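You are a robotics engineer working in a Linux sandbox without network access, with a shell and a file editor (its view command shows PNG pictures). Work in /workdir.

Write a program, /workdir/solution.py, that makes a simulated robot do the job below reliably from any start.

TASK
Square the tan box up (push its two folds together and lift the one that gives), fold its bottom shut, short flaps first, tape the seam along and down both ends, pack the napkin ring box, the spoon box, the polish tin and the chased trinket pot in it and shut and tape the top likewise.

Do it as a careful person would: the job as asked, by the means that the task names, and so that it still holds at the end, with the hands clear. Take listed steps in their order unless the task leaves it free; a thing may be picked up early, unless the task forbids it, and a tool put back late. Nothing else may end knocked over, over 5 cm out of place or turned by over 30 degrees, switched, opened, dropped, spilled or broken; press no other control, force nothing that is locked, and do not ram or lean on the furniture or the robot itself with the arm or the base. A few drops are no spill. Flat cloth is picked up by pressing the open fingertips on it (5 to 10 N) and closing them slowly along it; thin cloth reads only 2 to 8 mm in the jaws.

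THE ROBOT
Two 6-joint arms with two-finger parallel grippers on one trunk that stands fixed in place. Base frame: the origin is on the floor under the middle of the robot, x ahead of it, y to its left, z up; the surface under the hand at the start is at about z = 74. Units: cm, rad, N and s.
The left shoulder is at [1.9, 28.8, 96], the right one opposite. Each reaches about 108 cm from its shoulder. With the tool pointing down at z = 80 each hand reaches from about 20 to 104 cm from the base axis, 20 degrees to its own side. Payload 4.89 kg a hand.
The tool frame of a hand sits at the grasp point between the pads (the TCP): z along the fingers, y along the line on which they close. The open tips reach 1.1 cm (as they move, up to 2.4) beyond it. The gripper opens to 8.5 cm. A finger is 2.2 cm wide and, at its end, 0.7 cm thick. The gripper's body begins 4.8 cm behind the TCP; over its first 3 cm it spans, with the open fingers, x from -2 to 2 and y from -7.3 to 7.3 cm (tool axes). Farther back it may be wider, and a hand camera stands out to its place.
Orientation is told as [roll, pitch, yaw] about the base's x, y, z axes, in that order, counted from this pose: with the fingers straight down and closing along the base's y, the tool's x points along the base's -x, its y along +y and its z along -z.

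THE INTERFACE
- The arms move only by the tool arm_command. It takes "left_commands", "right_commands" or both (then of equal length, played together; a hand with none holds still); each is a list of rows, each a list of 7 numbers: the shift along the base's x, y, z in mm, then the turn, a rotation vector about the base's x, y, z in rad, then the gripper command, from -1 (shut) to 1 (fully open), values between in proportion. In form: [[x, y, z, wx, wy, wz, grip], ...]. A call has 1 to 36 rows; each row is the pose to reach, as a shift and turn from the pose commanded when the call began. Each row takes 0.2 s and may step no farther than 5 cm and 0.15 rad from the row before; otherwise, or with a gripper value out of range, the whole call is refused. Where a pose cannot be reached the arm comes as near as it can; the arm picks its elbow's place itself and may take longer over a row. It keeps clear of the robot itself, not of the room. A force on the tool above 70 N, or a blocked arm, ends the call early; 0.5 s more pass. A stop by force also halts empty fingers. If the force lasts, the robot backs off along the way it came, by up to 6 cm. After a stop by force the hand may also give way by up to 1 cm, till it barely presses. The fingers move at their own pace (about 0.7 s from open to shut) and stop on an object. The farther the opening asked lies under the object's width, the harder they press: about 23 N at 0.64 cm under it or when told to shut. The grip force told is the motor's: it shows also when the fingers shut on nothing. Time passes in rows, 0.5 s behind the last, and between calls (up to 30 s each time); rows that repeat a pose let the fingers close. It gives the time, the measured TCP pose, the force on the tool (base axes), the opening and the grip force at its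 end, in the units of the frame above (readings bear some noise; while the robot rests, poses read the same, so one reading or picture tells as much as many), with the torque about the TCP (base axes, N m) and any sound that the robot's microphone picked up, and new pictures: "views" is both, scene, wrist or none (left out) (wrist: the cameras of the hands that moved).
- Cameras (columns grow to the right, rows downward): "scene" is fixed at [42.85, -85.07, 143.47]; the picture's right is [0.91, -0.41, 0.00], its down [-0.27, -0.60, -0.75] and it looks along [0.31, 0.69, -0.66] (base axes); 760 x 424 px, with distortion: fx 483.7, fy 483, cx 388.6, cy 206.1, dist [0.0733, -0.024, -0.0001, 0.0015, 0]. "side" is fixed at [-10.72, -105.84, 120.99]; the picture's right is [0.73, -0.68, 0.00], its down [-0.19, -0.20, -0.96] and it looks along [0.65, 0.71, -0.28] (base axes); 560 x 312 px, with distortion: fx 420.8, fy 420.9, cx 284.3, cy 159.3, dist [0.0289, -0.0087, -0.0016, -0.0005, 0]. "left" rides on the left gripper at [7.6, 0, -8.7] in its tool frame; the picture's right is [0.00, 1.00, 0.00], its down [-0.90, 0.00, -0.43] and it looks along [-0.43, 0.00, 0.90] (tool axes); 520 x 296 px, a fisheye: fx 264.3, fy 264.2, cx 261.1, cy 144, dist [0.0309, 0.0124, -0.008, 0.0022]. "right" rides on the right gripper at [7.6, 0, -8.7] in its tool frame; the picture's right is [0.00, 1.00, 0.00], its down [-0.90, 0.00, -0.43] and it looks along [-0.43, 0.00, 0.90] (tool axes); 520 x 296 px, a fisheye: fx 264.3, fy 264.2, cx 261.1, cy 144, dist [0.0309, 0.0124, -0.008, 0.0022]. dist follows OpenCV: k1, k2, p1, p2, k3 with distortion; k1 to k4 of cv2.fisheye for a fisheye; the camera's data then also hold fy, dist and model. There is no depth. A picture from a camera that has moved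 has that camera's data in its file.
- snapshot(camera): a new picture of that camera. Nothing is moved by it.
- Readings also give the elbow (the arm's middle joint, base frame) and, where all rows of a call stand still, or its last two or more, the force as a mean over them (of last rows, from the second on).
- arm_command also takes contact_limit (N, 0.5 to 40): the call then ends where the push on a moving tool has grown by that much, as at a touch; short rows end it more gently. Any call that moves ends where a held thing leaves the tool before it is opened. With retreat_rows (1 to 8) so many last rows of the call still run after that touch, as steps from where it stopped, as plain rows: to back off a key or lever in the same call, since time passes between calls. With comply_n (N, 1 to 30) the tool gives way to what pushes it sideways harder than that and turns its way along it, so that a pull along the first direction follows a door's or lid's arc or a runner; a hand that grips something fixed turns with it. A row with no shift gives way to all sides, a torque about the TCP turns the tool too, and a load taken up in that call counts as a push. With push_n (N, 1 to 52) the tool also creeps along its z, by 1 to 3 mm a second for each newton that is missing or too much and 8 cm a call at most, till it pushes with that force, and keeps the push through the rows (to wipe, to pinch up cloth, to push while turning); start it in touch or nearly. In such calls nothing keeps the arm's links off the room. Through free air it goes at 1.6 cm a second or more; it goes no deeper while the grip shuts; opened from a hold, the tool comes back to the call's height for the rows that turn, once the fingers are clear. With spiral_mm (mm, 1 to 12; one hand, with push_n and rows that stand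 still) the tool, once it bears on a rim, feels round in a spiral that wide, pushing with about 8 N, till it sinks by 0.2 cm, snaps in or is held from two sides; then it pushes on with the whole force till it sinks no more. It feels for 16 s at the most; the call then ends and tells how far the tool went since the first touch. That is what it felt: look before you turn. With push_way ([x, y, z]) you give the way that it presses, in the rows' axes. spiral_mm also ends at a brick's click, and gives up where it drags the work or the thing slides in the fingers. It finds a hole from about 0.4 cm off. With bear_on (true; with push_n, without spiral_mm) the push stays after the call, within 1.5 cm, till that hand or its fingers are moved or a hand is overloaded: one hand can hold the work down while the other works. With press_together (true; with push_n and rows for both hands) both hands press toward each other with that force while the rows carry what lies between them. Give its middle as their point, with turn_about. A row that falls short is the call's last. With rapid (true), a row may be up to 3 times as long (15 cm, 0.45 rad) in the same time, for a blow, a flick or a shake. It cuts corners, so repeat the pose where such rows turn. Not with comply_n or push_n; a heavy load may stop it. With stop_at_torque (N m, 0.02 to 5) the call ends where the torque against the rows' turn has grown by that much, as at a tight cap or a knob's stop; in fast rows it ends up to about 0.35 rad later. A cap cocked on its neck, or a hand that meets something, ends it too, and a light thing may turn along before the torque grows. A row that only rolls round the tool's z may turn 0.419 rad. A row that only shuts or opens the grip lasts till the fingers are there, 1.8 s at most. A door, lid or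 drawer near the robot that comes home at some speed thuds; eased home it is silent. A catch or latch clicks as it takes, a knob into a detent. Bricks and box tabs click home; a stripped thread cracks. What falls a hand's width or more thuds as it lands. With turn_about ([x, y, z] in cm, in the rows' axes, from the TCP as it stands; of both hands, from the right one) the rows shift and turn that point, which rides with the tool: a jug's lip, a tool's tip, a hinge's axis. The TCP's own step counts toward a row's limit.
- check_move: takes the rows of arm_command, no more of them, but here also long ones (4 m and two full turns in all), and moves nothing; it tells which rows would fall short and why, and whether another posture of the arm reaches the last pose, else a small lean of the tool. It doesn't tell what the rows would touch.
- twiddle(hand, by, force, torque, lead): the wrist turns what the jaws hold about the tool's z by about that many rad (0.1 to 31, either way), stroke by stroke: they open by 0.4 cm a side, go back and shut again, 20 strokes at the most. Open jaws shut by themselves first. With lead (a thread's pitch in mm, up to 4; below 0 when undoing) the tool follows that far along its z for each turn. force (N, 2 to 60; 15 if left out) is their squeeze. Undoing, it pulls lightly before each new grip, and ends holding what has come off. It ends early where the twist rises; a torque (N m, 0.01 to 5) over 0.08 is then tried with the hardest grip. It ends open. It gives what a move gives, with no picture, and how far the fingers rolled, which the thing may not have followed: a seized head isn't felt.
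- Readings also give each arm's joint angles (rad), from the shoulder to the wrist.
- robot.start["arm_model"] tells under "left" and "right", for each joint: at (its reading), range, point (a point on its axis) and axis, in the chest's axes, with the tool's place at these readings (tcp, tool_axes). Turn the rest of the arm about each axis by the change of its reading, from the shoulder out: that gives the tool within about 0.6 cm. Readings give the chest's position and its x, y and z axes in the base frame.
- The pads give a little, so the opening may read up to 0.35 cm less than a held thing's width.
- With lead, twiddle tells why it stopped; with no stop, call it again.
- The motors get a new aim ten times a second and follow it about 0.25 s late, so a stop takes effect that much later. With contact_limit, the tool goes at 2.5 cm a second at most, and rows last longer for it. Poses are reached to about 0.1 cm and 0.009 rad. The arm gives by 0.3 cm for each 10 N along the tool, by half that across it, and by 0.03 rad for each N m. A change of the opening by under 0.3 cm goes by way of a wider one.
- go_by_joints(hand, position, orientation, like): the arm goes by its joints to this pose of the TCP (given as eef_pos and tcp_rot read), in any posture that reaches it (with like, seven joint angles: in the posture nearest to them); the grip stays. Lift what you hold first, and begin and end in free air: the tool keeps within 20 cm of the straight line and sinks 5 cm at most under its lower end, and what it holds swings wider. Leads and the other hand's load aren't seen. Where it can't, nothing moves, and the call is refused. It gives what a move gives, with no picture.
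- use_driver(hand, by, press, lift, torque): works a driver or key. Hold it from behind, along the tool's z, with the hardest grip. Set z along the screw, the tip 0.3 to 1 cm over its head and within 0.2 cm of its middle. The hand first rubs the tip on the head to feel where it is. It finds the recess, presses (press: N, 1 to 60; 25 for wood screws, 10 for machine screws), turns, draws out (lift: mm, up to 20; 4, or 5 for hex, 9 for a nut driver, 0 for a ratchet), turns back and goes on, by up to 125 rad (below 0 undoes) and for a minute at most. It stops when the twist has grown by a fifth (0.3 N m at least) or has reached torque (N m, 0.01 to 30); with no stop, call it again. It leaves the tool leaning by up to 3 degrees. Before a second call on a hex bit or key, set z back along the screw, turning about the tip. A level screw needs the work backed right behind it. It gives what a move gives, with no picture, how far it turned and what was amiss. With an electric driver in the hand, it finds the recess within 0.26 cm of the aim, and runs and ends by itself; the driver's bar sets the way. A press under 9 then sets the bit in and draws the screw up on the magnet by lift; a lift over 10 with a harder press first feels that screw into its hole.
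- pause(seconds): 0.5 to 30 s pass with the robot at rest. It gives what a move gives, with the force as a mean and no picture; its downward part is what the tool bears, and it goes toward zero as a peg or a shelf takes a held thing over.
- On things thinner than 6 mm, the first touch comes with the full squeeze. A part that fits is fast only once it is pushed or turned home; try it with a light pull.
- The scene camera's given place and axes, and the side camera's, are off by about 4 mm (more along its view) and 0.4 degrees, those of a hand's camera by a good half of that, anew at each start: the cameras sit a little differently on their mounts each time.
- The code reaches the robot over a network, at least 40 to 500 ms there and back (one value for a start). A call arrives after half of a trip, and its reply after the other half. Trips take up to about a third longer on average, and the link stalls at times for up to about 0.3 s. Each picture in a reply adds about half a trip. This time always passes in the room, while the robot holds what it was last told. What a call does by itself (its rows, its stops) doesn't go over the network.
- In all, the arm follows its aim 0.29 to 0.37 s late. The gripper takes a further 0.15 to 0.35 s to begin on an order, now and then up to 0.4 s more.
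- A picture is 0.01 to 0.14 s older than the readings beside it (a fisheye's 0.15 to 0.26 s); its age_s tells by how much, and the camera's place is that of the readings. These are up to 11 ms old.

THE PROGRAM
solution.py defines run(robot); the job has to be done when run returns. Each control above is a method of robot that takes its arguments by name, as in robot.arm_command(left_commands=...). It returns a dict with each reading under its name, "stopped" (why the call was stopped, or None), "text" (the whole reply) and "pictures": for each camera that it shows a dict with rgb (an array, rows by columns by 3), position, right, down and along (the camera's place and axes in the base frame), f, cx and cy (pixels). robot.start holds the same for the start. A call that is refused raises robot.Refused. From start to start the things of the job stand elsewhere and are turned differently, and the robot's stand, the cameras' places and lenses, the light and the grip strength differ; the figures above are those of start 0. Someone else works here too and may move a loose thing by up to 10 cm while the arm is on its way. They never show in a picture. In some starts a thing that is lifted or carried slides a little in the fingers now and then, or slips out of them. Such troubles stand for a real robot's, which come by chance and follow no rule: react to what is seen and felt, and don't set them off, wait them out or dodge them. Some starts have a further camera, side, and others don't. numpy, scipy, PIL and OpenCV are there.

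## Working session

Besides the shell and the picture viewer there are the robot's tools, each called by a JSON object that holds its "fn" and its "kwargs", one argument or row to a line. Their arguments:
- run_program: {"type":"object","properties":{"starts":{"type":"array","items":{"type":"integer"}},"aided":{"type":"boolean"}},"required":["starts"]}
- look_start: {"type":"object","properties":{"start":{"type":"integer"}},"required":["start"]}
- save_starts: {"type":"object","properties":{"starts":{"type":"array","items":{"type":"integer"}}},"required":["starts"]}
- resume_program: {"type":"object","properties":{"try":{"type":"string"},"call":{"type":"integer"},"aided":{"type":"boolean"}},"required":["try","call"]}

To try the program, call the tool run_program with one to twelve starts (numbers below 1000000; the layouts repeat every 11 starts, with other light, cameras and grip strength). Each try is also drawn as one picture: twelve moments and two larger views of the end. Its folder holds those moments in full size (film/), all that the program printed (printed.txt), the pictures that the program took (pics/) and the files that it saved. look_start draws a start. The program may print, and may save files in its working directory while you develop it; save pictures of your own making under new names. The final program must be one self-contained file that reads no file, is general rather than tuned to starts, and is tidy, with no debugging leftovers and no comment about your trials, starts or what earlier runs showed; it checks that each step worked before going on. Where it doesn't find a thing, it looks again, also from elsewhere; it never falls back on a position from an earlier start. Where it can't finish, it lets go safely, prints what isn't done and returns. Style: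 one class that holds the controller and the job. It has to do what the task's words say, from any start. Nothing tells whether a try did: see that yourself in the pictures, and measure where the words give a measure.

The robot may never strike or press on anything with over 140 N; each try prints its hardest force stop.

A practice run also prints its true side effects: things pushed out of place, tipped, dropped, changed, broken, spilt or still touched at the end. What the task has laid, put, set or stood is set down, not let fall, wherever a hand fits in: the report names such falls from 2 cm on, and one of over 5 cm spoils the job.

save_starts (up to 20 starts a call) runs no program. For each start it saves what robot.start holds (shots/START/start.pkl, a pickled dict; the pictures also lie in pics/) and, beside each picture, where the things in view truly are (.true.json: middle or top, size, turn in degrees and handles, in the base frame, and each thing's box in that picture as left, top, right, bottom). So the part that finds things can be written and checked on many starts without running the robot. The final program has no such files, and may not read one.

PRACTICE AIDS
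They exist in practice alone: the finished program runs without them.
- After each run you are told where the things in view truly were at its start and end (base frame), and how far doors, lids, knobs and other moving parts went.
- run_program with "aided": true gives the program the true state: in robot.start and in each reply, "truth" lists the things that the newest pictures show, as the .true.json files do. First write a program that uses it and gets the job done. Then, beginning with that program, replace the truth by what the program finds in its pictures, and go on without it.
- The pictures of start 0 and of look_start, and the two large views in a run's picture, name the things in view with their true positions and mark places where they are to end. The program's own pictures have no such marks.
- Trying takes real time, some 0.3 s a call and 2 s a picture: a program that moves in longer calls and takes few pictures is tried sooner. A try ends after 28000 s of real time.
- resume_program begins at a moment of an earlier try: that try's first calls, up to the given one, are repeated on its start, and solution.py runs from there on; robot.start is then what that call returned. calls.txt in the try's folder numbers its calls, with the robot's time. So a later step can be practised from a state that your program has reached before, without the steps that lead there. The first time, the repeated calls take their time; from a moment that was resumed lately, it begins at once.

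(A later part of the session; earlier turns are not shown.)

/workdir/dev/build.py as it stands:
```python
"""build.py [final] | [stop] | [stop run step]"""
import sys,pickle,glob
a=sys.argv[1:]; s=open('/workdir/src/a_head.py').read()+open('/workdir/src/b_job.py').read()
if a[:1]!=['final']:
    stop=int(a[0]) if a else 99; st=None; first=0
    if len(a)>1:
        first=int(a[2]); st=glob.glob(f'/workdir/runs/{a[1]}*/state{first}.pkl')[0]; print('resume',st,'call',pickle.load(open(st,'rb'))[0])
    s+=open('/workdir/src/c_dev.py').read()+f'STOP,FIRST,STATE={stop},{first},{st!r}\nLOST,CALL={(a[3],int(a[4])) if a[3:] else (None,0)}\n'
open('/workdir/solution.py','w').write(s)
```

```bash
cd /workdir && ls runs | tail -5 && wc -l src/*.py solution.py && grep -n "def slide_gun" -A45 src/b_job.py && grep -n "def return_gun" -A30 src/b_job.py
```

```text
062_start117
062_start118
062_start119
062_start120
062_start121
   467 src/a_head.py
  1162 src/b_job.py
    66 src/c_dev.py
  1697 solution.py
  3392 total
807:    def slide_gun(self):
808-        """Slides a gun that cannot be gripped toward free room, with the shut fingertips on its roll."""
809-        def cost(shift):
810-            room = sum(min(clearance(rim + shift * part, solids), 1) for part in (0.25, 0.5, 1))
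811-            return np.linalg.norm(spot + shift - point(self.bench + RIGHTING_PLACE)) - 5 * room
812-
813-        def free(pose):
814-            return has_room(RIGHT, [shifted(pose, above), pose, shifted(pose, best)], solids, 0.5)
815-
816-        rim, solids = skin(self.shape[GUN], 2.0), faces(self.others(GUN))
817-        spot = point(lying_gun([GUN_ROLL], self.place[GUN])[0], 2 * GUN_HEIGHT)
818-        above = Z * (rim[:, 2].max() + 1.5 - spot[2])
819-        best = min((turn(Z, yaw) @ X * 12 for yaw in range(0, 360, 15)), key=cost)
820-        leans = product(range(0, 51, 10), (0, 30, -30, 60, -60, 90, -90))
821-        start = next(filter(free, (touching(facing(yaw, pitch), 0, spot) for pitch, yaw in leans)), None)
822-        if start is None:
823-            raise RuntimeError("there is no way to take the tape gun")
824-        self.lost.add(GUN)
825-        self.travel({RIGHT: shifted(start, above)}, hold=1)
826-        if self.move({RIGHT: shifted(start, -Z * 2)}, step=0.4, touch=4):
827-            self.bear([RIGHT], 10)
828-            self.move({RIGHT: shifted(self.aim[RIGHT], best)}, step=0.5, touch=20)
829-        self.find_gun()
830-
831-    def right_gun(self, path):
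832-        """Takes a fallen gun along a righting path, and lets it settle flat."""
833-        self.lost.add(GUN)
834-        try:
835-            self.move(*({RIGHT: shifted(pose, Z * 3.5, 0)} for pose in path), step=2)
836-            self.move({RIGHT: path[-1]._replace(gap=0)}, step=0.4, touch=8)
837-        finally:
838-            self.let_go_of_gun(-self.aim[RIGHT].axes[:, 2])
839-        self.find_gun()
840-
841-    def let_go_of_gun(self, away):
842-        self.move({RIGHT: self.aim[RIGHT]._replace(gap=min(self.measured(RIGHT).gap + 3, OPEN))}, hold=2)
843-        self.move({RIGHT: within_reach(RIGHT, shifted(self.aim[RIGHT], away * 10))}, step=2.5, hold=2)
844-
845-    def take_gun(self):
846-        """Takes the gun by its handle, after a last look from close by. One that lies badly is righted first."""
847-        def plan():
848-            pose = self.handle_pose()
849-            return [pose] if pose else self.righting_path()
850-
851-        for _ in range(8):
852-            if not plan():
907:    def return_gun(self):
908-        """Sees that the gun lies where it was found, and fetches it if it has slid or fallen on the way there."""
909-        for _ in range(4):
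910-            self.find_gun()
911-            off = self.place[GUN] - self.gun_home
912-            if np.hypot(*off[:2]) < 2.5 and cos(off[2]) > cos(15) and not off[3]:
913-                return
914-            self.take_gun()
915-            self.put_gun_back()
916-            self.find_box()
917-        raise RuntimeError("the tape gun is not back in its place")
918-
919-    def on_seam(self, run, down=0.0):
920-        """The point that far along the seam from the middle of the box, and that far under it."""
921-        return point(self.in_box(0, run), self.rim + 0.05 - down)
922-
923-    def seam_normal(self, slope):
924-        """The way out of the card under the tape; the slope is -90 on the first end, 0 on top and 90 on the last."""
925-        return Z * cos(slope) + turn(Z, self.place[BOX][2]) @ Y * sin(slope)
926-
927-    def rolling_gun(self, spot, slope, lean, force):
928-        """The pose that presses the roller on a spot with a force, as the arm and the grip give."""
929-        normal, lever = self.seam_normal(slope), spot - self.upright_gun(spot, lean).at
930-        give = GIVE * normal + GUN_TWIST * np.cross(np.cross(lever, normal), lever)
931-        return self.upright_gun(spot + self.roller_offset + normal * ROLLER_RADIUS - force * give, lean)
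932-
933-    def roller_force(self):
934-        return np.linalg.norm(self.force(RIGHT) - self.gun_weight)
935-
936-    def roll_to(self, spot, slope, lean):
937-        """Rolls the tape on up to a spot, and corrects the roller's offset by the force that is felt there."""
```

{"fn": "resume_program", "kwargs": {
  "try": "062_start120",
  "call": 353,
  "aided": false
}}

```text
start 120: the program ran to its end; ended at 997 s after 49 calls; force stops 0; side effects: none; picture: runs/063_start120/film.png
truly, at the start (base frame, cm): tan box middle [79.2, -6.0, 74.2], turned -75.0 degrees; napkin ring box middle [96.1, 35.7, 76.2], turned 145.0 degrees; tan box inside top [74.4, -7.3, 81.8], turned -75.0 degrees; spoon box middle [78.9, 12.0, 75.3], turned 179.0 degrees; polish tin middle [77.0, 41.2, 75.5], turned -23.0 degrees; chased trinket pot middle [87.7, 20.8, 75.9], turned 177.0 degrees; tan box back bottom flap middle [74.1, -22.9, 75.1], turned to 0.0 degrees (shut 90.0, open 0.0); tan box front bottom flap middle [70.1, -8.4, 74.2], turned to 0.0 degrees (shut 90.0, open 0.0); tan box left bottom flap middle [69.6, -4.9, 74.8], turned to 0.0 degrees (shut 90.0, open 0.0); tan box right bottom flap middle [75.4, -26.2, 74.4], turned to -0.0 degrees (shut 90.0, open 0.0); tan box back wall middle [83.1, -20.4, 75.1], turned to 178.0 degrees (shut 90.0, open 0.0)
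truly, at the end (base frame, cm): tan box middle [78.1, -5.5, 79.7], turned -39.0 degrees; napkin ring box middle [71.0, -14.8, 76.9], turned 141.0 degrees; tan box inside top [73.3, -11.5, 74.8], turned -39.0 degrees; spoon box middle [76.3, -10.7, 76.0], turned 141.0 degrees; polish tin middle [68.8, -5.2, 76.2], turned 96.0 degrees; chased trinket pot middle [77.9, -19.1, 76.6], turned 132.0 degrees; tan box left top flap middle [67.6, -6.9, 84.9], turned to 90.3 degrees (shut 90.0, open 0.0); tan box front top flap middle [75.7, -8.5, 85.3], turned to 90.3 degrees (shut 90.0, open 0.0); tan box left wall middle [64.6, -4.5, 79.7], turned to 89.8 degrees (shut 90.0, open 0.0); tan box back top flap middle [70.9, -14.5, 85.3], turned to 90.2 degrees (shut 90.0, open 0.0); tan box right top flap middle [79.1, -16.1, 84.9], turned to 90.4 degrees (shut 90.0, open 0.0)
truly, parts that move: tan box back bottom flap turns from 90 (shut) to 0 (open) degrees: 0 at the start, 0 to 90.7 on the way, 90 at the end; tan box front bottom flap turns from 90 (shut) to 0 (open) degrees: 0 at the start, -0.1 to 90.7 on the way, 90 at the end; tan box left bottom flap turns from 90 (shut) to 0 (open) degrees: 0 at the start, 0 to 166.6 on the way, 89.7 at the end; tan box right bottom flap turns from 90 (shut) to 0 (open) degrees: -0 at the start, -0 to 143.7 on the way, 89.7 at the end; tan box back wall turns from 90 (shut) to 0 (open) degrees: 178 at the start, 45 to 178 on the way, 90.2 at the end; tan box left top flap turns from 90 (shut) to 0 (open) degrees: 0 at the start, 0 to 146.4 on the way, 90.3 at the end; tan box left wall turns from 90 (shut) to 0 (open) degrees: 2 at the start, 2 to 135 on the way, 89.8 at the end; tan box front top flap turns from 90 (shut) to 0 (open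) degrees: 0 at the start, -0.3 to 90.3 on the way, 90.3 at the end
The box is packed, and taped at the bottom and the top.
```

```bash
cd /workdir && ls runs/063_start120 && cat runs/063_start120/printed.txt | tail -20; cat runs/063_start120/log.txt | cut -c1-220 | tail -80
```

```text
calls.txt
film
film.png
log.txt
pics
printed.txt
solution.py
state18.pkl
v355_right.pkl
v355_right.png
v357_right.pkl
v357_right.png
v365_right.pkl
v365_right.png
v374_right.pkl
v374_right.png
v376_right.pkl
v376_right.png
v385_right.pkl
v385_right.png
v387_right.pkl
v387_right.png
v391_right.pkl
v391_right.png
v399_left.pkl
v399_left.png
v400_right.pkl
v400_right.png
v402_right.pkl
v402_right.png
The box is packed, and taped at the bottom and the top.
=== step 18 put the tape gun back after the top (call 353) 03:35:49
354 [865] return_gun/find_gun/travel r [ 43.  -54.3 120.6] F[0 0 0] g8.5
   SEE tape gun [  94.53 -246.27 -169.93    0.  ] c=0.00 
356 [869] return_gun/find_gun/travel r [ 59.9 -57.9 114. ] F[0 0 0] g8.5
   SEE tape gun [110.3  -34.79 106.01 -90.  ] c=0.92 
358 [874] return_gun/take_gun/slide_gun/travel r [105.2 -22.6  94.7] F[1 0 0] g0.0
359 [882] return_gun/take_gun/slide_gun r [105.2 -22.4  81.9] F[0 0 1] g0.0 stopped in row 35 (right hand): the force on the tool changed by as much as was asked; the commanded pose now lies on the row's line, as far alo
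360 [883] return_gun/take_gun/slide_gun/bear r [105.2 -22.4  81.9] F[-1  0  4] g0.0
361 [885] return_gun/take_gun/slide_gun/bear r [105.2 -22.3  81.9] F[-3 -2  7] g0.0
362 [886] return_gun/take_gun/slide_gun/bear r [105.2 -22.3  81.9] F[-1 -1  9] g0.0
363 [892] return_gun/take_gun/slide_gun r [ 94.9 -28.2  81.9] F[3 2 7] g0.0
364 [896] return_gun/take_gun/slide_gun/find_gun/travel r [ 51.9 -41.8 119. ] F[-1  0  0] g8.6
   SEE tape gun [ 99.55 -40.95 109.62   0.  ] c=0.80 
366 [901] return_gun/take_gun/slide_gun/travel r [ 92.8 -29.9  84.1] F[0 0 0] g0.0
367 [903] return_gun/take_gun/slide_gun r [ 92.6 -29.9  82.2] F[-1  0  0] g0.0 stopped in row 7 (right hand): the force on the tool changed by as much as was asked; the commanded pose now lies on the row's line, as far a
368 [905] return_gun/take_gun/slide_gun/bear r [ 92.6 -29.9  82.2] F[-1 -1  7] g0.0
369 [907] return_gun/take_gun/slide_gun/bear r [ 92.6 -29.9  82.2] F[-3 -2  7] g0.0
370 [908] return_gun/take_gun/slide_gun/bear r [ 92.6 -29.9  82.2] F[ 0 -1  7] g0.0
371 [910] return_gun/take_gun/slide_gun/bear r [ 92.6 -29.9  82.2] F[-3  0 10] g0.0
372 [915] return_gun/take_gun/slide_gun r [ 84.4 -38.2  82.2] F[ 3  4 12] g0.0
373 [919] return_gun/take_gun/slide_gun/find_gun/travel r [ 51.9 -42.  119.2] F[-1  0  0] g8.5
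   SEE tape gun [ 91.5  -49.31 106.27   0.  ] c=0.80 
375 [924] return_gun/take_gun/travel r [ 90.3 -45.1  87. ] F[1 0 0] g7.0
   SEE tape gun [ 91.92 -48.21 108.17   0.  ] c=0.95 
377 [926] return_gun/take_gun r [ 90.7 -43.9  82.1] F[0 0 0] g5.5
378 [929] return_gun/take_gun r [ 90.5 -44.1  77.6] F[0 0 0] g5.5
379 [931] return_gun/take_gun r [ 90.5 -44.1  77.6] F[0 0 0] g2.2
380 [938] return_gun/take_gun/right_gun r [ 67.6 -53.1  80.9] F[-1  0 -3] g2.2
381 [940] return_gun/take_gun/right_gun r [ 67.5 -53.3  77.6] F[ 0  0 -3] g2.2
382 [942] return_gun/take_gun/right_gun/let_go_of_gun r [ 67.5 -53.3  77.4] F[0 0 0] g5.2
383 [944] return_gun/take_gun/right_gun/let_go_of_gun r [ 67.5 -53.2  87.5] F[0 0 0] g5.3
384 [950] return_gun/take_gun/right_gun/find_gun/travel r [ 52.1 -41.9 119.2] F[0 0 0] g8.5
   SEE tape gun [ 62.09 -54.82   9.73   0.  ] c=0.84 
386 [957] return_gun/take_gun/travel r [ 66.4 -54.3  87.4] F[0 0 0] g7.0
   SEE tape gun [ 62.98 -53.92  10.03   0.  ] c=0.97 
388 [960] return_gun/take_gun r [ 67.2 -52.9  81.8] F[0 0 0] g4.5
389 [962] return_gun/take_gun r [ 67.1 -52.9  77.2] F[ 1 -1  0] g4.5
390 [965] return_gun/take_gun r [ 67.1 -52.9  77.2] F[0 0 1] g2.2
   GRIP [ 4.33  0.01  0.   44.  ] True
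393 [979] return_gun/put_gun_back/carry_gun r [ 78.1 -51.5  81.8] F[ 0  0 -4] g2.2
394 [980] return_gun/put_gun_back r [ 78.2 -51.5  78.7] F[ 1 -1 -4] g2.2
395 [982] return_gun/put_gun_back r [ 78.1 -51.4  77.3] F[ 0 -1 -1] g2.2
396 [984] return_gun/put_gun_back/let_go_of_gun r [ 78.1 -51.4  77.2] F[0 0 0] g5.2
397 [986] return_gun/put_gun_back/let_go_of_gun r [ 78.2 -51.1  87.4] F[0 0 0] g5.2
398 [993] return_gun/find_box/travel l [ 60.5   6.3 117.6] F[0 0 0] g8.5 r [ 60.7 -30.5 117.6] F[0 0 0] g8.5
   SEE tan box [ 73.34 -12.11  51.14   0.    90.    90.    90.    90.  ] c=0.96 
401 [996] return_gun/find_gun/travel r [ 51.8 -41.9 119. ] F[0 0 0] g8.5
   SEE tape gun [ 73.71 -53.71  24.7    0.  ] c=0.83 
```

View /workdir/runs/063_start120/film.png

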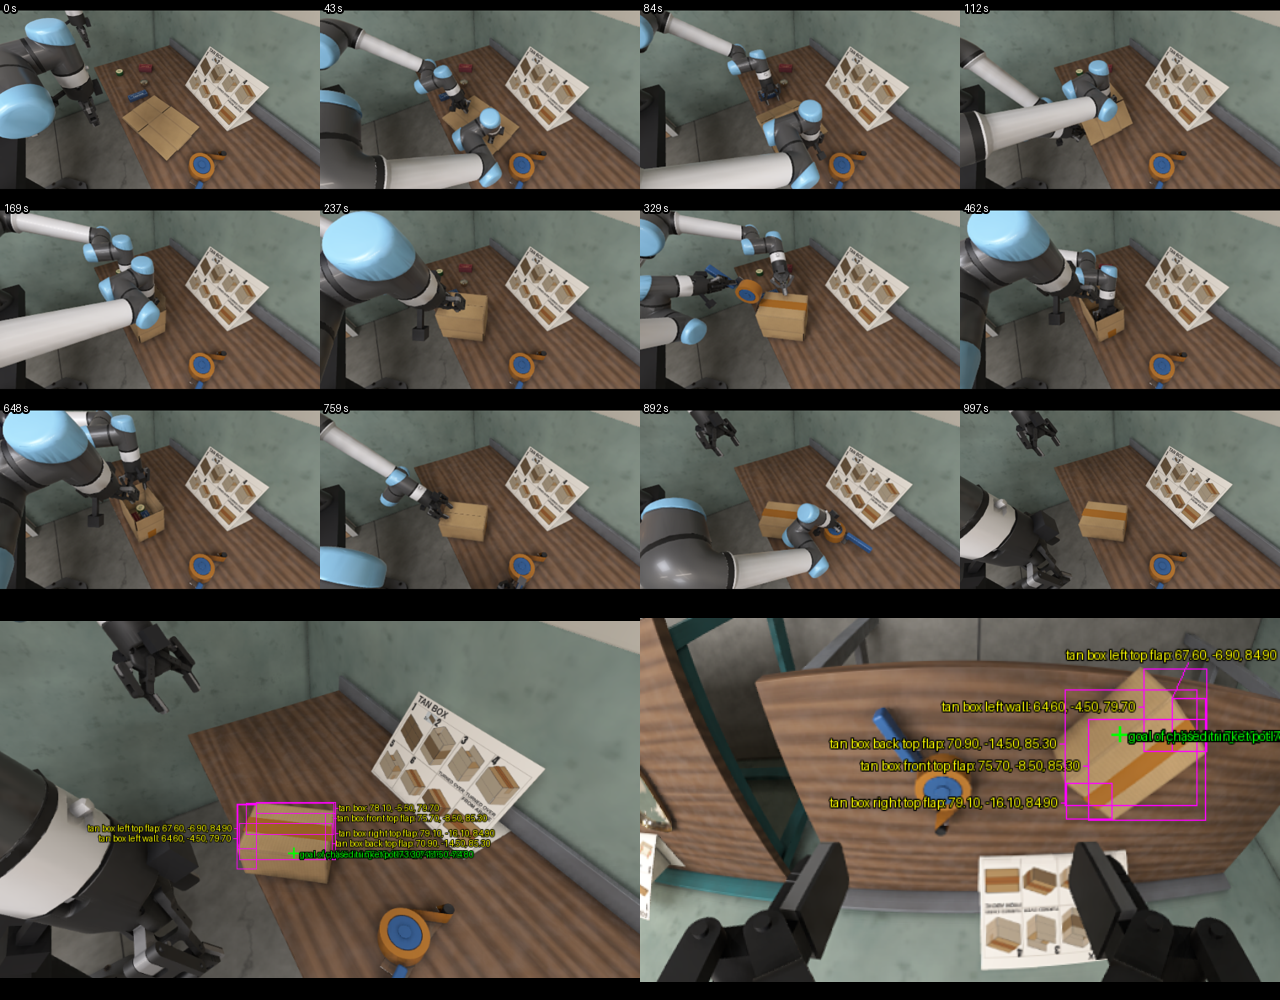

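```bash
cd /workdir && python3 dev/build.py final && python3 -m py_compile solution.py && wc -l solution.py && awk 'length>120' solution.py | wc -l && grep -nE "open\(|pickle|truth|print\(" solution.py; python3 -m pyflakes solution.py 2>/dev/null; sed -n 1,470p solution.py
```

```text
1629 solution.py
0
1605:                print(f"Trying again, because {trouble}.")
1613:                print(f"While letting go: {trouble}.")
1622:                print(f"Stopped, because {trouble}. Not done: {', '.join(text for text, _ in steps)}.")
1625:        print("The box is packed, and taped at the bottom and the top.")
"""Squares up a flat carton, tapes its bottom, packs four things in it and tapes its top.

Lengths are in cm, angles in degrees and forces in N, in the base frame. A shape is a list
of convex parts, each given by its corners; a place is [x, y, yaw, ...] on the table; a way
maps one or both hands to a pose. Things are found by fitting their shapes to colour classes
in the pictures of the hand cameras.
"""
import re
from collections import namedtuple
from functools import lru_cache, partial
from itertools import combinations, product

import cv2
import numpy as np
from scipy.optimize import minimize
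from scipy.spatial import ConvexHull
from scipy.spatial.transform import Rotation

Pose = namedtuple("Pose", "at axes gap")
View = namedtuple("View", "eye axes colours light free")

X, Y, Z = np.eye(3)
DOWN = np.diag([-1.0, 1.0, -1.0])
LEFT, RIGHT = "left", "right"
SIDE = {LEFT: 1, RIGHT: -1}
TABLE = 74.0
OPEN = 8.5
GIVE = 0.033
CAMERA = np.array([7.6, 0, -8.7])
FOCAL, WIDTH, HEIGHT = 264.0, 800, 400
UPPER_ARM, FOREARM = 42.5, 39.2
JOINT_LOW = np.array([-2.9, -1.6, 0.3, -1.08, 0.3, -2.98])
JOINT_HIGH = np.array([2.9, 1.9, 2.8, 4.7, 2.84, 2.98])
CELL = 0.5
GRID = np.dstack(np.mgrid[45:125:CELL, -95:65:CELL])

# The carton: half its length and width between the middles of its walls, and its card.
HALF_LONG, HALF_WIDE, WALL, FLAP, CARD = 11.18, 7.65, 11.2, 7.55, 0.35
HALF_TUBE = WALL / 2 + FLAP
HIGH_RIM, LOW_RIM, FLOOR = WALL + FLAP, WALL + 0.15, 2 * CARD
FLAT, AJAR, LEVEL = 2.0, 15.0, 88.0
FOLD_STIFFNESS = 13.0

# The tape gun as it lies: x from the middle of its handle to the roller, z up.
GUN_HEIGHT = 2.9
ON_ROLL, HANDLE_RISE = -90, 22
GUN_GRIP = np.array([4.4, 0.0, 0.4, 44.0])
GUN_SKEWS = (0, 4, -4, 8, -8, 12, -12)
GUN_TWIST = 0.00042
GUN_ROLL = np.array([12.95, 2.8, 0])
GUN_ROLL_GRIP = GUN_ROLL - (1.4, 3.4, 0)
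GUN_ROLLER = np.array([23.5, -3.3, 0])
ROLLER_RADIUS = 1.2
FIRST_TAIL, LAST_TAIL = 5.5, 5.15
TAPING_PLACE = np.array([0.0, -4.0, 52.0])
RIGHTING_PLACE = np.array([2.0, -42.0, 0.0])

BOX, GUN, LEAFLET = "tan box", "tape gun", "leaflet"
NAPKIN, SPOON, TIN, POT = "napkin ring box", "spoon box", "polish tin", "chased trinket pot"
SIZE = {NAPKIN: (10.0, 4.8, 4.4), SPOON: (12.5, 4.4, 2.6), TIN: (5.4, 5.4, 3.0), POT: (5.4, 5.4, 3.8)}
ROUND = (TIN, POT)
COLOUR = {NAPKIN: "red", SPOON: "blue", TIN: "tin", POT: "metal"}
PACKING_PITCH = {NAPKIN: -8, SPOON: -8, TIN: 20, POT: 20}
APPROACH, PLUNGE = 9.0, 20.5

# Each item's place in the box (across, along, yaw), in the order that leaves room for the hand.
BERTH = {POT: (-3.4, -7.8, -90), SPOON: (3.0, -2.5, -90), TIN: (2.6, 7.4, 90), NAPKIN: (-4.1, 0.4, 90)}


def unit(vector):
    return vector / np.linalg.norm(vector)


def turn(axis, angle):
    return cv2.Rodrigues(axis * np.radians(angle))[0]


def sin(angle):
    return np.sin(np.radians(angle))


def cos(angle):
    return np.cos(np.radians(angle))


def ramp(value, zero, one):
    return np.clip((value - zero) / (one - zero), 0, 1)


def point(place, height=0.0):
    """The point at a height over a place on the table."""
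    return np.array([place[0], place[1], TABLE + height])


def block(*spans):
    return np.array(list(product(*spans)), float)


def drum(radius, *heights):
    return np.array([[radius * cos(a), radius * sin(a), z] for a in range(0, 360, 15) for z in heights])


def placed(parts, place):
    axes, origin = turn(Z, place[2]), point(place)
    return [part @ axes.T + origin for part in parts]


def carried(parts, pose):
    return [part @ pose.axes.T + pose.at for part in parts]


def sheet(start, end, half):
    """A piece of card from one line to another; half is half of such a line."""
    out = unit(np.cross(end - start, half)) * CARD / 2
    return np.array([edge + i * half + j * out for edge in (start, end) for i in (-1, 1) for j in (-1, 1)])


def tube_shape(place, shut=False):
    """The carton lying on a long wall, its far end open or shut; place[3] is how far its end walls have risen."""
    rise = 2 * HALF_WIDE * (Z * sin(place[3]) - Y * cos(place[3]))
    shortening = X * FLAP / 2 * shut
    left, right = (Y * side * HALF_LONG + Z * CARD / 2 - shortening for side in (1, -1))
    layer = Z * CARD * max(cos(place[3]), 0)
    walls = ((left, right), (right, right + rise), (left + layer, left + rise + layer),
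             (left + rise + layer, right + rise + layer))
    return placed([sheet(*wall, X * HALF_TUBE - shortening) for wall in walls], place)


def box_shape(place, rim):
    """The standing carton; place[3:] is its skew and the folds of its left, right, far and near flap."""
    across = turn(Z, place[3]) @ X
    body = block((-1, 1), (-1, 1), (0, 1)) @ [across * (HALF_WIDE + CARD / 2), Y * (HALF_LONG + CARD / 2), Z * rim]
    parts = [body]
    ends = [(Y * side, HALF_LONG, across * (HALF_WIDE - CARD), rim - CARD) for side in (1, -1)]
    sides = [(across * side, HALF_WIDE, Y * (HALF_LONG - CARD / 2), rim) for side in (1, -1)]
    for (out, offset, half, height), fold in zip(ends + sides, place[4:]):
        hinge = out * offset + Z * height
        parts.append(sheet(hinge, hinge + FLAP * (Z * cos(fold) - out * sin(fold)), half))
    return placed(parts, place)


def item_parts(name):
    length, width, height = SIZE[name]
    if name in ROUND:
        return [drum(width / 2, 0, height)]
    return [block((-length / 2, length / 2), (-width / 2, width / 2), (0, height))]


def item_face(name):
    """What shows of an item: the pot's side mirrors the table, so only its lid does."""
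    if name == POT:
        return [np.vstack([drum(2.65, 3.25), drum(1.5, 3.8)])]
    return [drum(2.7, 0.4, 3.0)] if name == TIN else item_parts(name)


def gun_blue():
    return [block((-6, 7.2), (-1.1, 1.1), (-1.5, 1.5)), drum(3.7, 2.5) + GUN_ROLL]


def gun_parts():
    """The handle, the roll, the frame and the head with the roller."""
    frame = [block(span, (-4.5, 0), (-2.9, 2.9)) for span in ((7, 20), (20, 24.7))]
    return [gun_blue()[0], drum(5.5, -2.4, 2.4) + GUN_ROLL, *frame]


@lru_cache(maxsize=None)
def gun_rest(roll):
    """The gun's axes and height on the table when it is rolled about its handle, from 0 (flat) to ON_ROLL."""
    axes = turn(Y, -HANDLE_RISE * roll / ON_ROLL) @ turn(X, roll)
    return axes, -(np.vstack(gun_parts()) @ axes[2]).min()


def lying_gun(parts, place):
    """The gun on the table; place[3] is its roll."""
    axes, height = gun_rest(place[3])
    return placed([part @ axes.T + Z * height for part in parts], place)


def gun_face(view, place):
    """The blue parts of the lying gun that face a camera."""
    handle, hub, plate = lying_gun(gun_blue() + [GUN_ROLL], place)
    return [handle, hub] if (view.eye - hub[0]) @ (hub.mean(axis=0) - plate) > 0 else [handle]


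def held_gun(parts, pose, grip):
    """The gun in a hand; grip is the TCP's place in the gun's frame and the fingers' pitch toward the roller."""
    return carried([(part - grip[:3]) @ facing(180, -grip[3]) for part in parts], pose)


def leaflet_parts():
    return [np.vstack([block((-9.7, 9.7), (-21, 21), (0,)), block((0,), (-21, 21), (26.5,))])]


def leaflet_foot():
    return [np.vstack([block((-9.7,), (-21, 21), (0,)), block((-7.5,), (-21, 21), (6,))])]


def tip_reach(gap):
    """How far the fingertips stand beyond the TCP."""
    return float(np.interp(gap, [0, 2, 4, 6, 7.5, 8.5], [2.42, 2.38, 2.2, 1.87, 1.47, 1.1]))


def hand_parts(gap):
    """The gripper in its tool frame: pads, links and knuckles, then palm, body, plug and camera."""
    tip, inner = tip_reach(gap), gap / 2
    swing = 39 - 5.2 * gap
    knuckle = block((-2, 2), (0, 3.8 + 3.17 * cos(swing)), np.array([-9, -7.6]) + 3.17 * sin(swing))
    pad = block((-1.1, 1.1), (inner, inner + 1.35), (tip - 3.8, tip - 0.5))
    finger = [np.vstack([pad, block((-1.1, 1.1), (inner, inner + 0.75), (tip,))]),
              block((-1.9, 1.9), (inner, inner + 3.1), (tip - 6.5, tip - 3.6)),
              np.vstack([knuckle, block((-2, 2), (inner + 3.1,), (tip - 4.8,)), block((-2, 2), (0, 3.8), (-9.3,))])]
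    body = [block((-2, 2), (-2, 2), (-9, -4.8)), drum(3.8, -22, -7),
            block((-5.4, -3), (-2, 2), (-12.3, -8.4)), block((3, 10), (-2, 2), (-11.8, -8.4))]
    return finger + [part * [1, -1, 1] for part in finger] + body


def project(view, points):
    local = (points - view.eye) @ view.axes
    return FOCAL * local[..., :2] / np.maximum(local[..., 2:], 0.5) + (WIDTH / 2, HEIGHT / 2)


def outline(view, parts, grow=0):
    """The mask of the pixels that a shape covers."""
    mask = np.zeros((HEIGHT, WIDTH), np.uint8)
    for part in parts:
        cv2.fillConvexPoly(mask, cv2.convexHull(np.int32(project(view, part) * 16)), 1, shift=4)
    return cv2.dilate(mask, np.ones((2 * grow + 1,) * 2, np.uint8)) if grow else mask


def sample(view, image, points):
    """The values of an image at an array of points, zero outside it."""
    pixels = np.float32(project(view, points))
    values = cv2.remap(np.float32(image), pixels.reshape(-1, *pixels.shape[-2:]), None, cv2.INTER_LINEAR)
    return values.reshape(points.shape[:-1] + image.shape[2:])


def grid_at(height):
    """The grid over the table, at a height."""
    return np.dstack([GRID, np.full(GRID.shape[:2], TABLE + height)])


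def disc_mean(image, inner, outer):
    """The mean of a map of the grid over a ring around each cell."""
    cells = int(outer / CELL)
    radius = np.hypot(*np.mgrid[-cells:cells + 1, -cells:cells + 1]) * CELL
    kernel = np.float32((radius >= inner) & (radius <= outer))
    return cv2.filter2D(image, -1, kernel / kernel.sum())


def straightened(picture):
    """A fisheye picture as a pinhole camera would take it, and the mask of its valid pixels."""
    lens = np.array([[picture["f"], 0, picture["cx"]], [0, picture["fy"], picture["cy"]], [0, 0, 1]])
    pinhole = np.array([[FOCAL, 0, WIDTH / 2], [0, FOCAL, HEIGHT / 2], [0, 0, 1]])
    maps = cv2.fisheye.initUndistortRectifyMap(lens, np.array(picture["dist"], float), np.eye(3), pinhole,
                                               (WIDTH, HEIGHT), cv2.CV_32F)
    rgb = cv2.GaussianBlur(np.float32(picture["rgb"]), (0, 0), 0.9)
    valid = cv2.remap(np.ones(rgb.shape[:2], np.uint8), *maps, cv2.INTER_NEAREST)
    return cv2.remap(rgb, *maps, cv2.INTER_LINEAR, borderMode=cv2.BORDER_REPLICATE), valid


def colour_classes(tint):
    """How much each pixel looks like each material; tint is log red/green, blue/green and light over the wood's."""
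    red, blue, light = np.moveaxis(tint, -1, 0)
    warm, cool = red + blue / 2, blue - red / 2
    not_wood = ramp(warm, -0.025, -0.075)
    green = ramp(warm, -0.25, -0.45) * ramp(blue, 0.1, 0)
    cream = ramp(warm, -0.08, -0.16) * ramp(light - np.minimum(cv2.blur(light, (71, 71)), 0), 0.3, 0.55)
    sheen = cool + 0.15 * light
    ground = cv2.morphologyEx(cv2.blur(sheen, (31, 31)), cv2.MORPH_OPEN, np.ones((1, 81), np.uint8))
    return {"wood": ramp(abs(warm), 0.09, 0.05) * ramp(abs(cool), 0.3, 0.22),
            "card": not_wood * ramp(cool, 0.12, 0.02) * ramp(red, -0.3, -0.2),
            "orange": ramp(cool, -0.25, -0.45),
            "red": ramp(warm, 0.1, 0.3),
            "blue": ramp(blue, 0.2, 0.36) * ramp(red, -0.2, -0.34),
            "tin": np.maximum(green, cream),
            "metal": ramp(warm, -0.04, -0.1) * ramp(cool, 0, 0.08),
            "gleam": ramp(sheen - ground, 0.1, 0.18),
            "paper": not_wood * ramp(light, -0.4, 0)}


def evidence(view, colour, hidden=()):
    """An image that is 1 where the colour is, -1 where it is not and 0 where something else may hide it."""
    return (2 * view.colours[colour] - 1) * (view.free > outline(view, hidden, 2))


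def blob(proofs, height, inner, outer, region=1):
    """Where in a region of the grid the evidence best fills a disc at a height, with little in a ring around it."""
    votes = [sample(view, proof, grid_at(height)) for view, proof in proofs]
    filled = np.float32(np.clip(np.sum(votes, axis=0) / np.maximum(np.count_nonzero(votes, axis=0), 1), 0, 1))
    score = region * (disc_mean(filled, 0, inner) - 2 * disc_mean(filled, outer, outer + 1.5))
    return GRID[np.unravel_index(score.argmax(), score.shape)]


def fit(proofs, shape, guesses, steps):
    """The parameters at which a shape best covers the evidence in some views; a step of 0 fixes one."""
    steps = np.array(steps, float)
    basis = np.diag(steps)[steps > 0]

    def cost(shift, origin):
        parts = shape(origin + shift @ basis)
        masks = [outline(view, parts) for view, _ in proofs]
        return -sum(cv2.mean(proof, mask)[0] * cv2.countNonZero(mask) for (_, proof), mask in zip(proofs, masks))

    def descend(origin, scale, tolerance):
        simplex = np.vstack([np.zeros(len(basis)), np.eye(len(basis)) * scale])
        found = minimize(cost, simplex[0], (origin,), "Nelder-Mead",
                         options={"initial_simplex": simplex, "xatol": tolerance, "fatol": np.inf})
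        return found.fun, origin + found.x @ basis

    best = min((descend(np.array(guess, float), 1, 0.2) for guess in guesses), key=lambda found: found[0])[1]
    for scale in (-0.6, 0.3):
        best = descend(best, scale, 0.02)[1]
    return best


def contrast(proofs, parts):
    """How well a shape stands out in the evidence, from 0 to 1: its inside against the band around it."""
    inside, around = [], []
    for view, proof in proofs:
        mask = outline(view, parts)
        inside.append(proof[(mask > 0) & (proof != 0)])
        around.append(proof[(outline(view, parts, 7) > outline(view, parts, 2)) & (proof != 0)])
    inside, around = np.concatenate(inside), np.concatenate(around)
    return (inside.mean() - around.mean()) / 2 if min(len(inside), len(around)) > 60 else 0.0


def skin(parts, spacing):
    """Points along the edges and face diagonals of a shape."""
    points = []
    for part in parts:
        for triangle in ConvexHull(part).simplices:
            for a, b in combinations(part[np.sort(triangle)], 2):
                points.append(np.linspace(a, b, 2 + int(np.linalg.norm(a - b) / spacing)))
    return np.unique(np.vstack(points).round(2), axis=0)


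@lru_cache(maxsize=None)
def hand_skin(gap):
    return skin(hand_parts(gap), 3.0)


def faces(parts):
    return [ConvexHull(part).equations for part in parts]


def clearance(points, solids):
    """The least distance of points from convex solids, each given by its faces; below 0 inside."""
    return min((np.min(np.max(points @ solid[:, :3].T + solid[:, 3], axis=1)) for solid in solids), default=np.inf)


def facing(yaw, pitch=0.0, roll=0.0):
    """Tool axes with the camera looking along yaw, and the fingers swung from straight down that way by pitch."""
    return turn(Z, yaw) @ turn(X, roll) @ turn(Y, -pitch) @ DOWN


def shifted(pose, shift, gap=None):
    return Pose(pose.at + shift, pose.axes, pose.gap if gap is None else gap)


def raised(way, height):
    return {hand: shifted(pose, Z * height) for hand, pose in way.items()}


def touching(axes, gap, spot, normal=Z):
    """The pose in which the fingertips just touch a surface around a spot."""
    stand_off = 1.1 * abs(axes[:, 0] @ normal) + (gap / 2 + 0.7) * abs(axes[:, 1] @ normal)
    return Pose(spot + normal * stand_off - axes[:, 2] * tip_reach(gap), axes, gap)


def lookout(eye, yaw, pitch):
    axes = facing(yaw, pitch)
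    return Pose(np.array(eye, float) - axes @ CAMERA, axes, OPEN)


def overviews(*hands):
    """Ways from which the hands see their halves of the table."""
    eyes = {LEFT: [(42, 16, 125), (50, 34, 120), (36, -2, 128)],
            RIGHT: [(42, -42, 125), (50, -58, 120), (36, -46, 128)]}
    return [{hand: lookout(eyes[hand][index], 0, 18) for hand in hands} for index in range(3)]


def clamp(middle, yaw, pitches, half):
    """The way in which the open fingertips of both hands bear on the box's end walls."""
    way = {}
    for (hand, side), pitch in zip(SIDE.items(), pitches):
        axes = turn(Z, yaw) @ turn(Y, -pitch) @ facing(-90 * side, 30)
        way[hand] = Pose(middle + turn(Z, yaw) @ Y * side * half - axes @ (-1.1, 0, tip_reach(6)), axes, 6)
    return way


def flap_pusher(axes, out, hinge, fold, radius):
    """The pose with shut fingertips on the outside of a flap that is folded in by an angle."""
    normal = out * cos(fold) + Z * sin(fold)
    return touching(axes, 0, hinge + radius * (Z * cos(fold) - out * sin(fold)) + 0.2 * normal, normal)


def forearm_end(hand, pose):
    """Points on the underside of the wrist link that juts out sideways to the forearm."""
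    pan, lift, elbow, nod = arm_joints(hand, pose)[:4]
    out, sideways, _ = turn(Z, -SIDE[hand] * np.degrees(pan)).T
    link = np.cos(lift + elbow - nod) * out - np.sin(lift + elbow - nod) * Z
    middle = pose.at - 24.2 * pose.axes[:, 2] - 10 * link
    return middle + block((-2, 2), (-3, 4, 11, 18), (-6,)) @ [out, sideways * SIDE[hand], Z]


def arm_joints(hand, pose):
    """The six joint angles (rad) for a pose, those of the left arm mirrored; None if it is out of reach."""
    mirror = np.diag([1.0, -SIDE[hand], 1.0])
    across, closing, along = (mirror @ pose.axes @ mirror).T
    wrist = mirror @ pose.at - 24.2 * along - (6, -42, 96)
    pan = np.arctan2(wrist[1], wrist[0]) - np.arcsin(13.4 / max(np.hypot(*wrist[:2]), 13.4))
    out = np.array([np.cos(pan), np.sin(pan), 0])
    tilt = np.arctan2(-along @ out, -along[2])
    link = np.cos(tilt) * out - np.sin(tilt) * Z
    far, high = (wrist - 10 * link) @ out, wrist[2] - 10 * link[2]
    bend = (far ** 2 + high ** 2 - UPPER_ARM ** 2 - FOREARM ** 2) / (2 * UPPER_ARM * FOREARM)
    if abs(bend) > 1:
        return None
    elbow = np.arccos(bend)
    lift = np.arctan2(far, high) - np.arctan2(FOREARM * np.sin(elbow), UPPER_ARM + FOREARM * bend)
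    nod = (lift + elbow - tilt + 1.335) % (2 * np.pi) - 1.335
    return np.array([pan, lift, elbow, nod, np.arccos(along[1] * out[0] - along[0] * out[1]),
                     np.arctan2(closing @ link, -across @ link)])


def reaches(hand, *poses):
    for pose in poses:
        joints = arm_joints(hand, pose)
        if joints is None or np.any(joints < JOINT_LOW) or np.any(joints > JOINT_HIGH):
            return False
    return True


def within_reach(hand, pose):
    """The pose, drawn toward the shoulder as far as the arm needs it."""
    inward = unit(np.array([6, 42 * SIDE[hand], pose.at[2]]) - pose.at)
    nearer = (shifted(pose, inward * back) for back in range(0, 20, 2))
    return next((choice for choice in nearer if reaches(hand, choice)), pose)


def has_room(hand, poses, solids, least):
    """Whether a hand reaches some poses and keeps a least distance from solids there."""
    for pose in reversed(poses):
        if not reaches(hand, pose):
            return False
        points = np.vstack(carried([hand_skin(round(pose.gap, 1))], pose) + [forearm_end(hand, pose)])
        if min(clearance(points, solids), 4 * (points[:, 2].min() - TABLE)) <= least:
            return False
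    return True


def sweep(hand, start, end):
    """The motion between two poses as a function of 0..1, and its angle; it rolls the way that the wrist can."""
    axis = np.cross(start.axes[:, 2], end.axes[:, 2]) + 1e-12
    swing = np.degrees(np.arctan2(np.linalg.norm(axis), start.axes[:, 2] @ end.axes[:, 2]))
    rest = (turn(unit(axis), swing) @ start.axes).T @ end.axes
    roll = np.degrees(np.arctan2(rest[1, 0], rest[0, 0]))

    def between(part):
        axes = turn(unit(axis), swing * part) @ start.axes @ turn(Z, roll * part)
        return Pose(start.at + (end.at - start.at) * part, axes, end.gap)

    if abs(roll) > 3:
        joints = [arm_joints(hand, between(part)) for part in np.linspace(0, 1, 9)]
        wrist = [angles[5] for angles in joints if angles is not None] or [0.0]
        roll -= SIDE[hand] * np.degrees(wrist[-1] - np.unwrap(wrist)[-1])
    return between, np.hypot(swing, roll)


class Packer:
```

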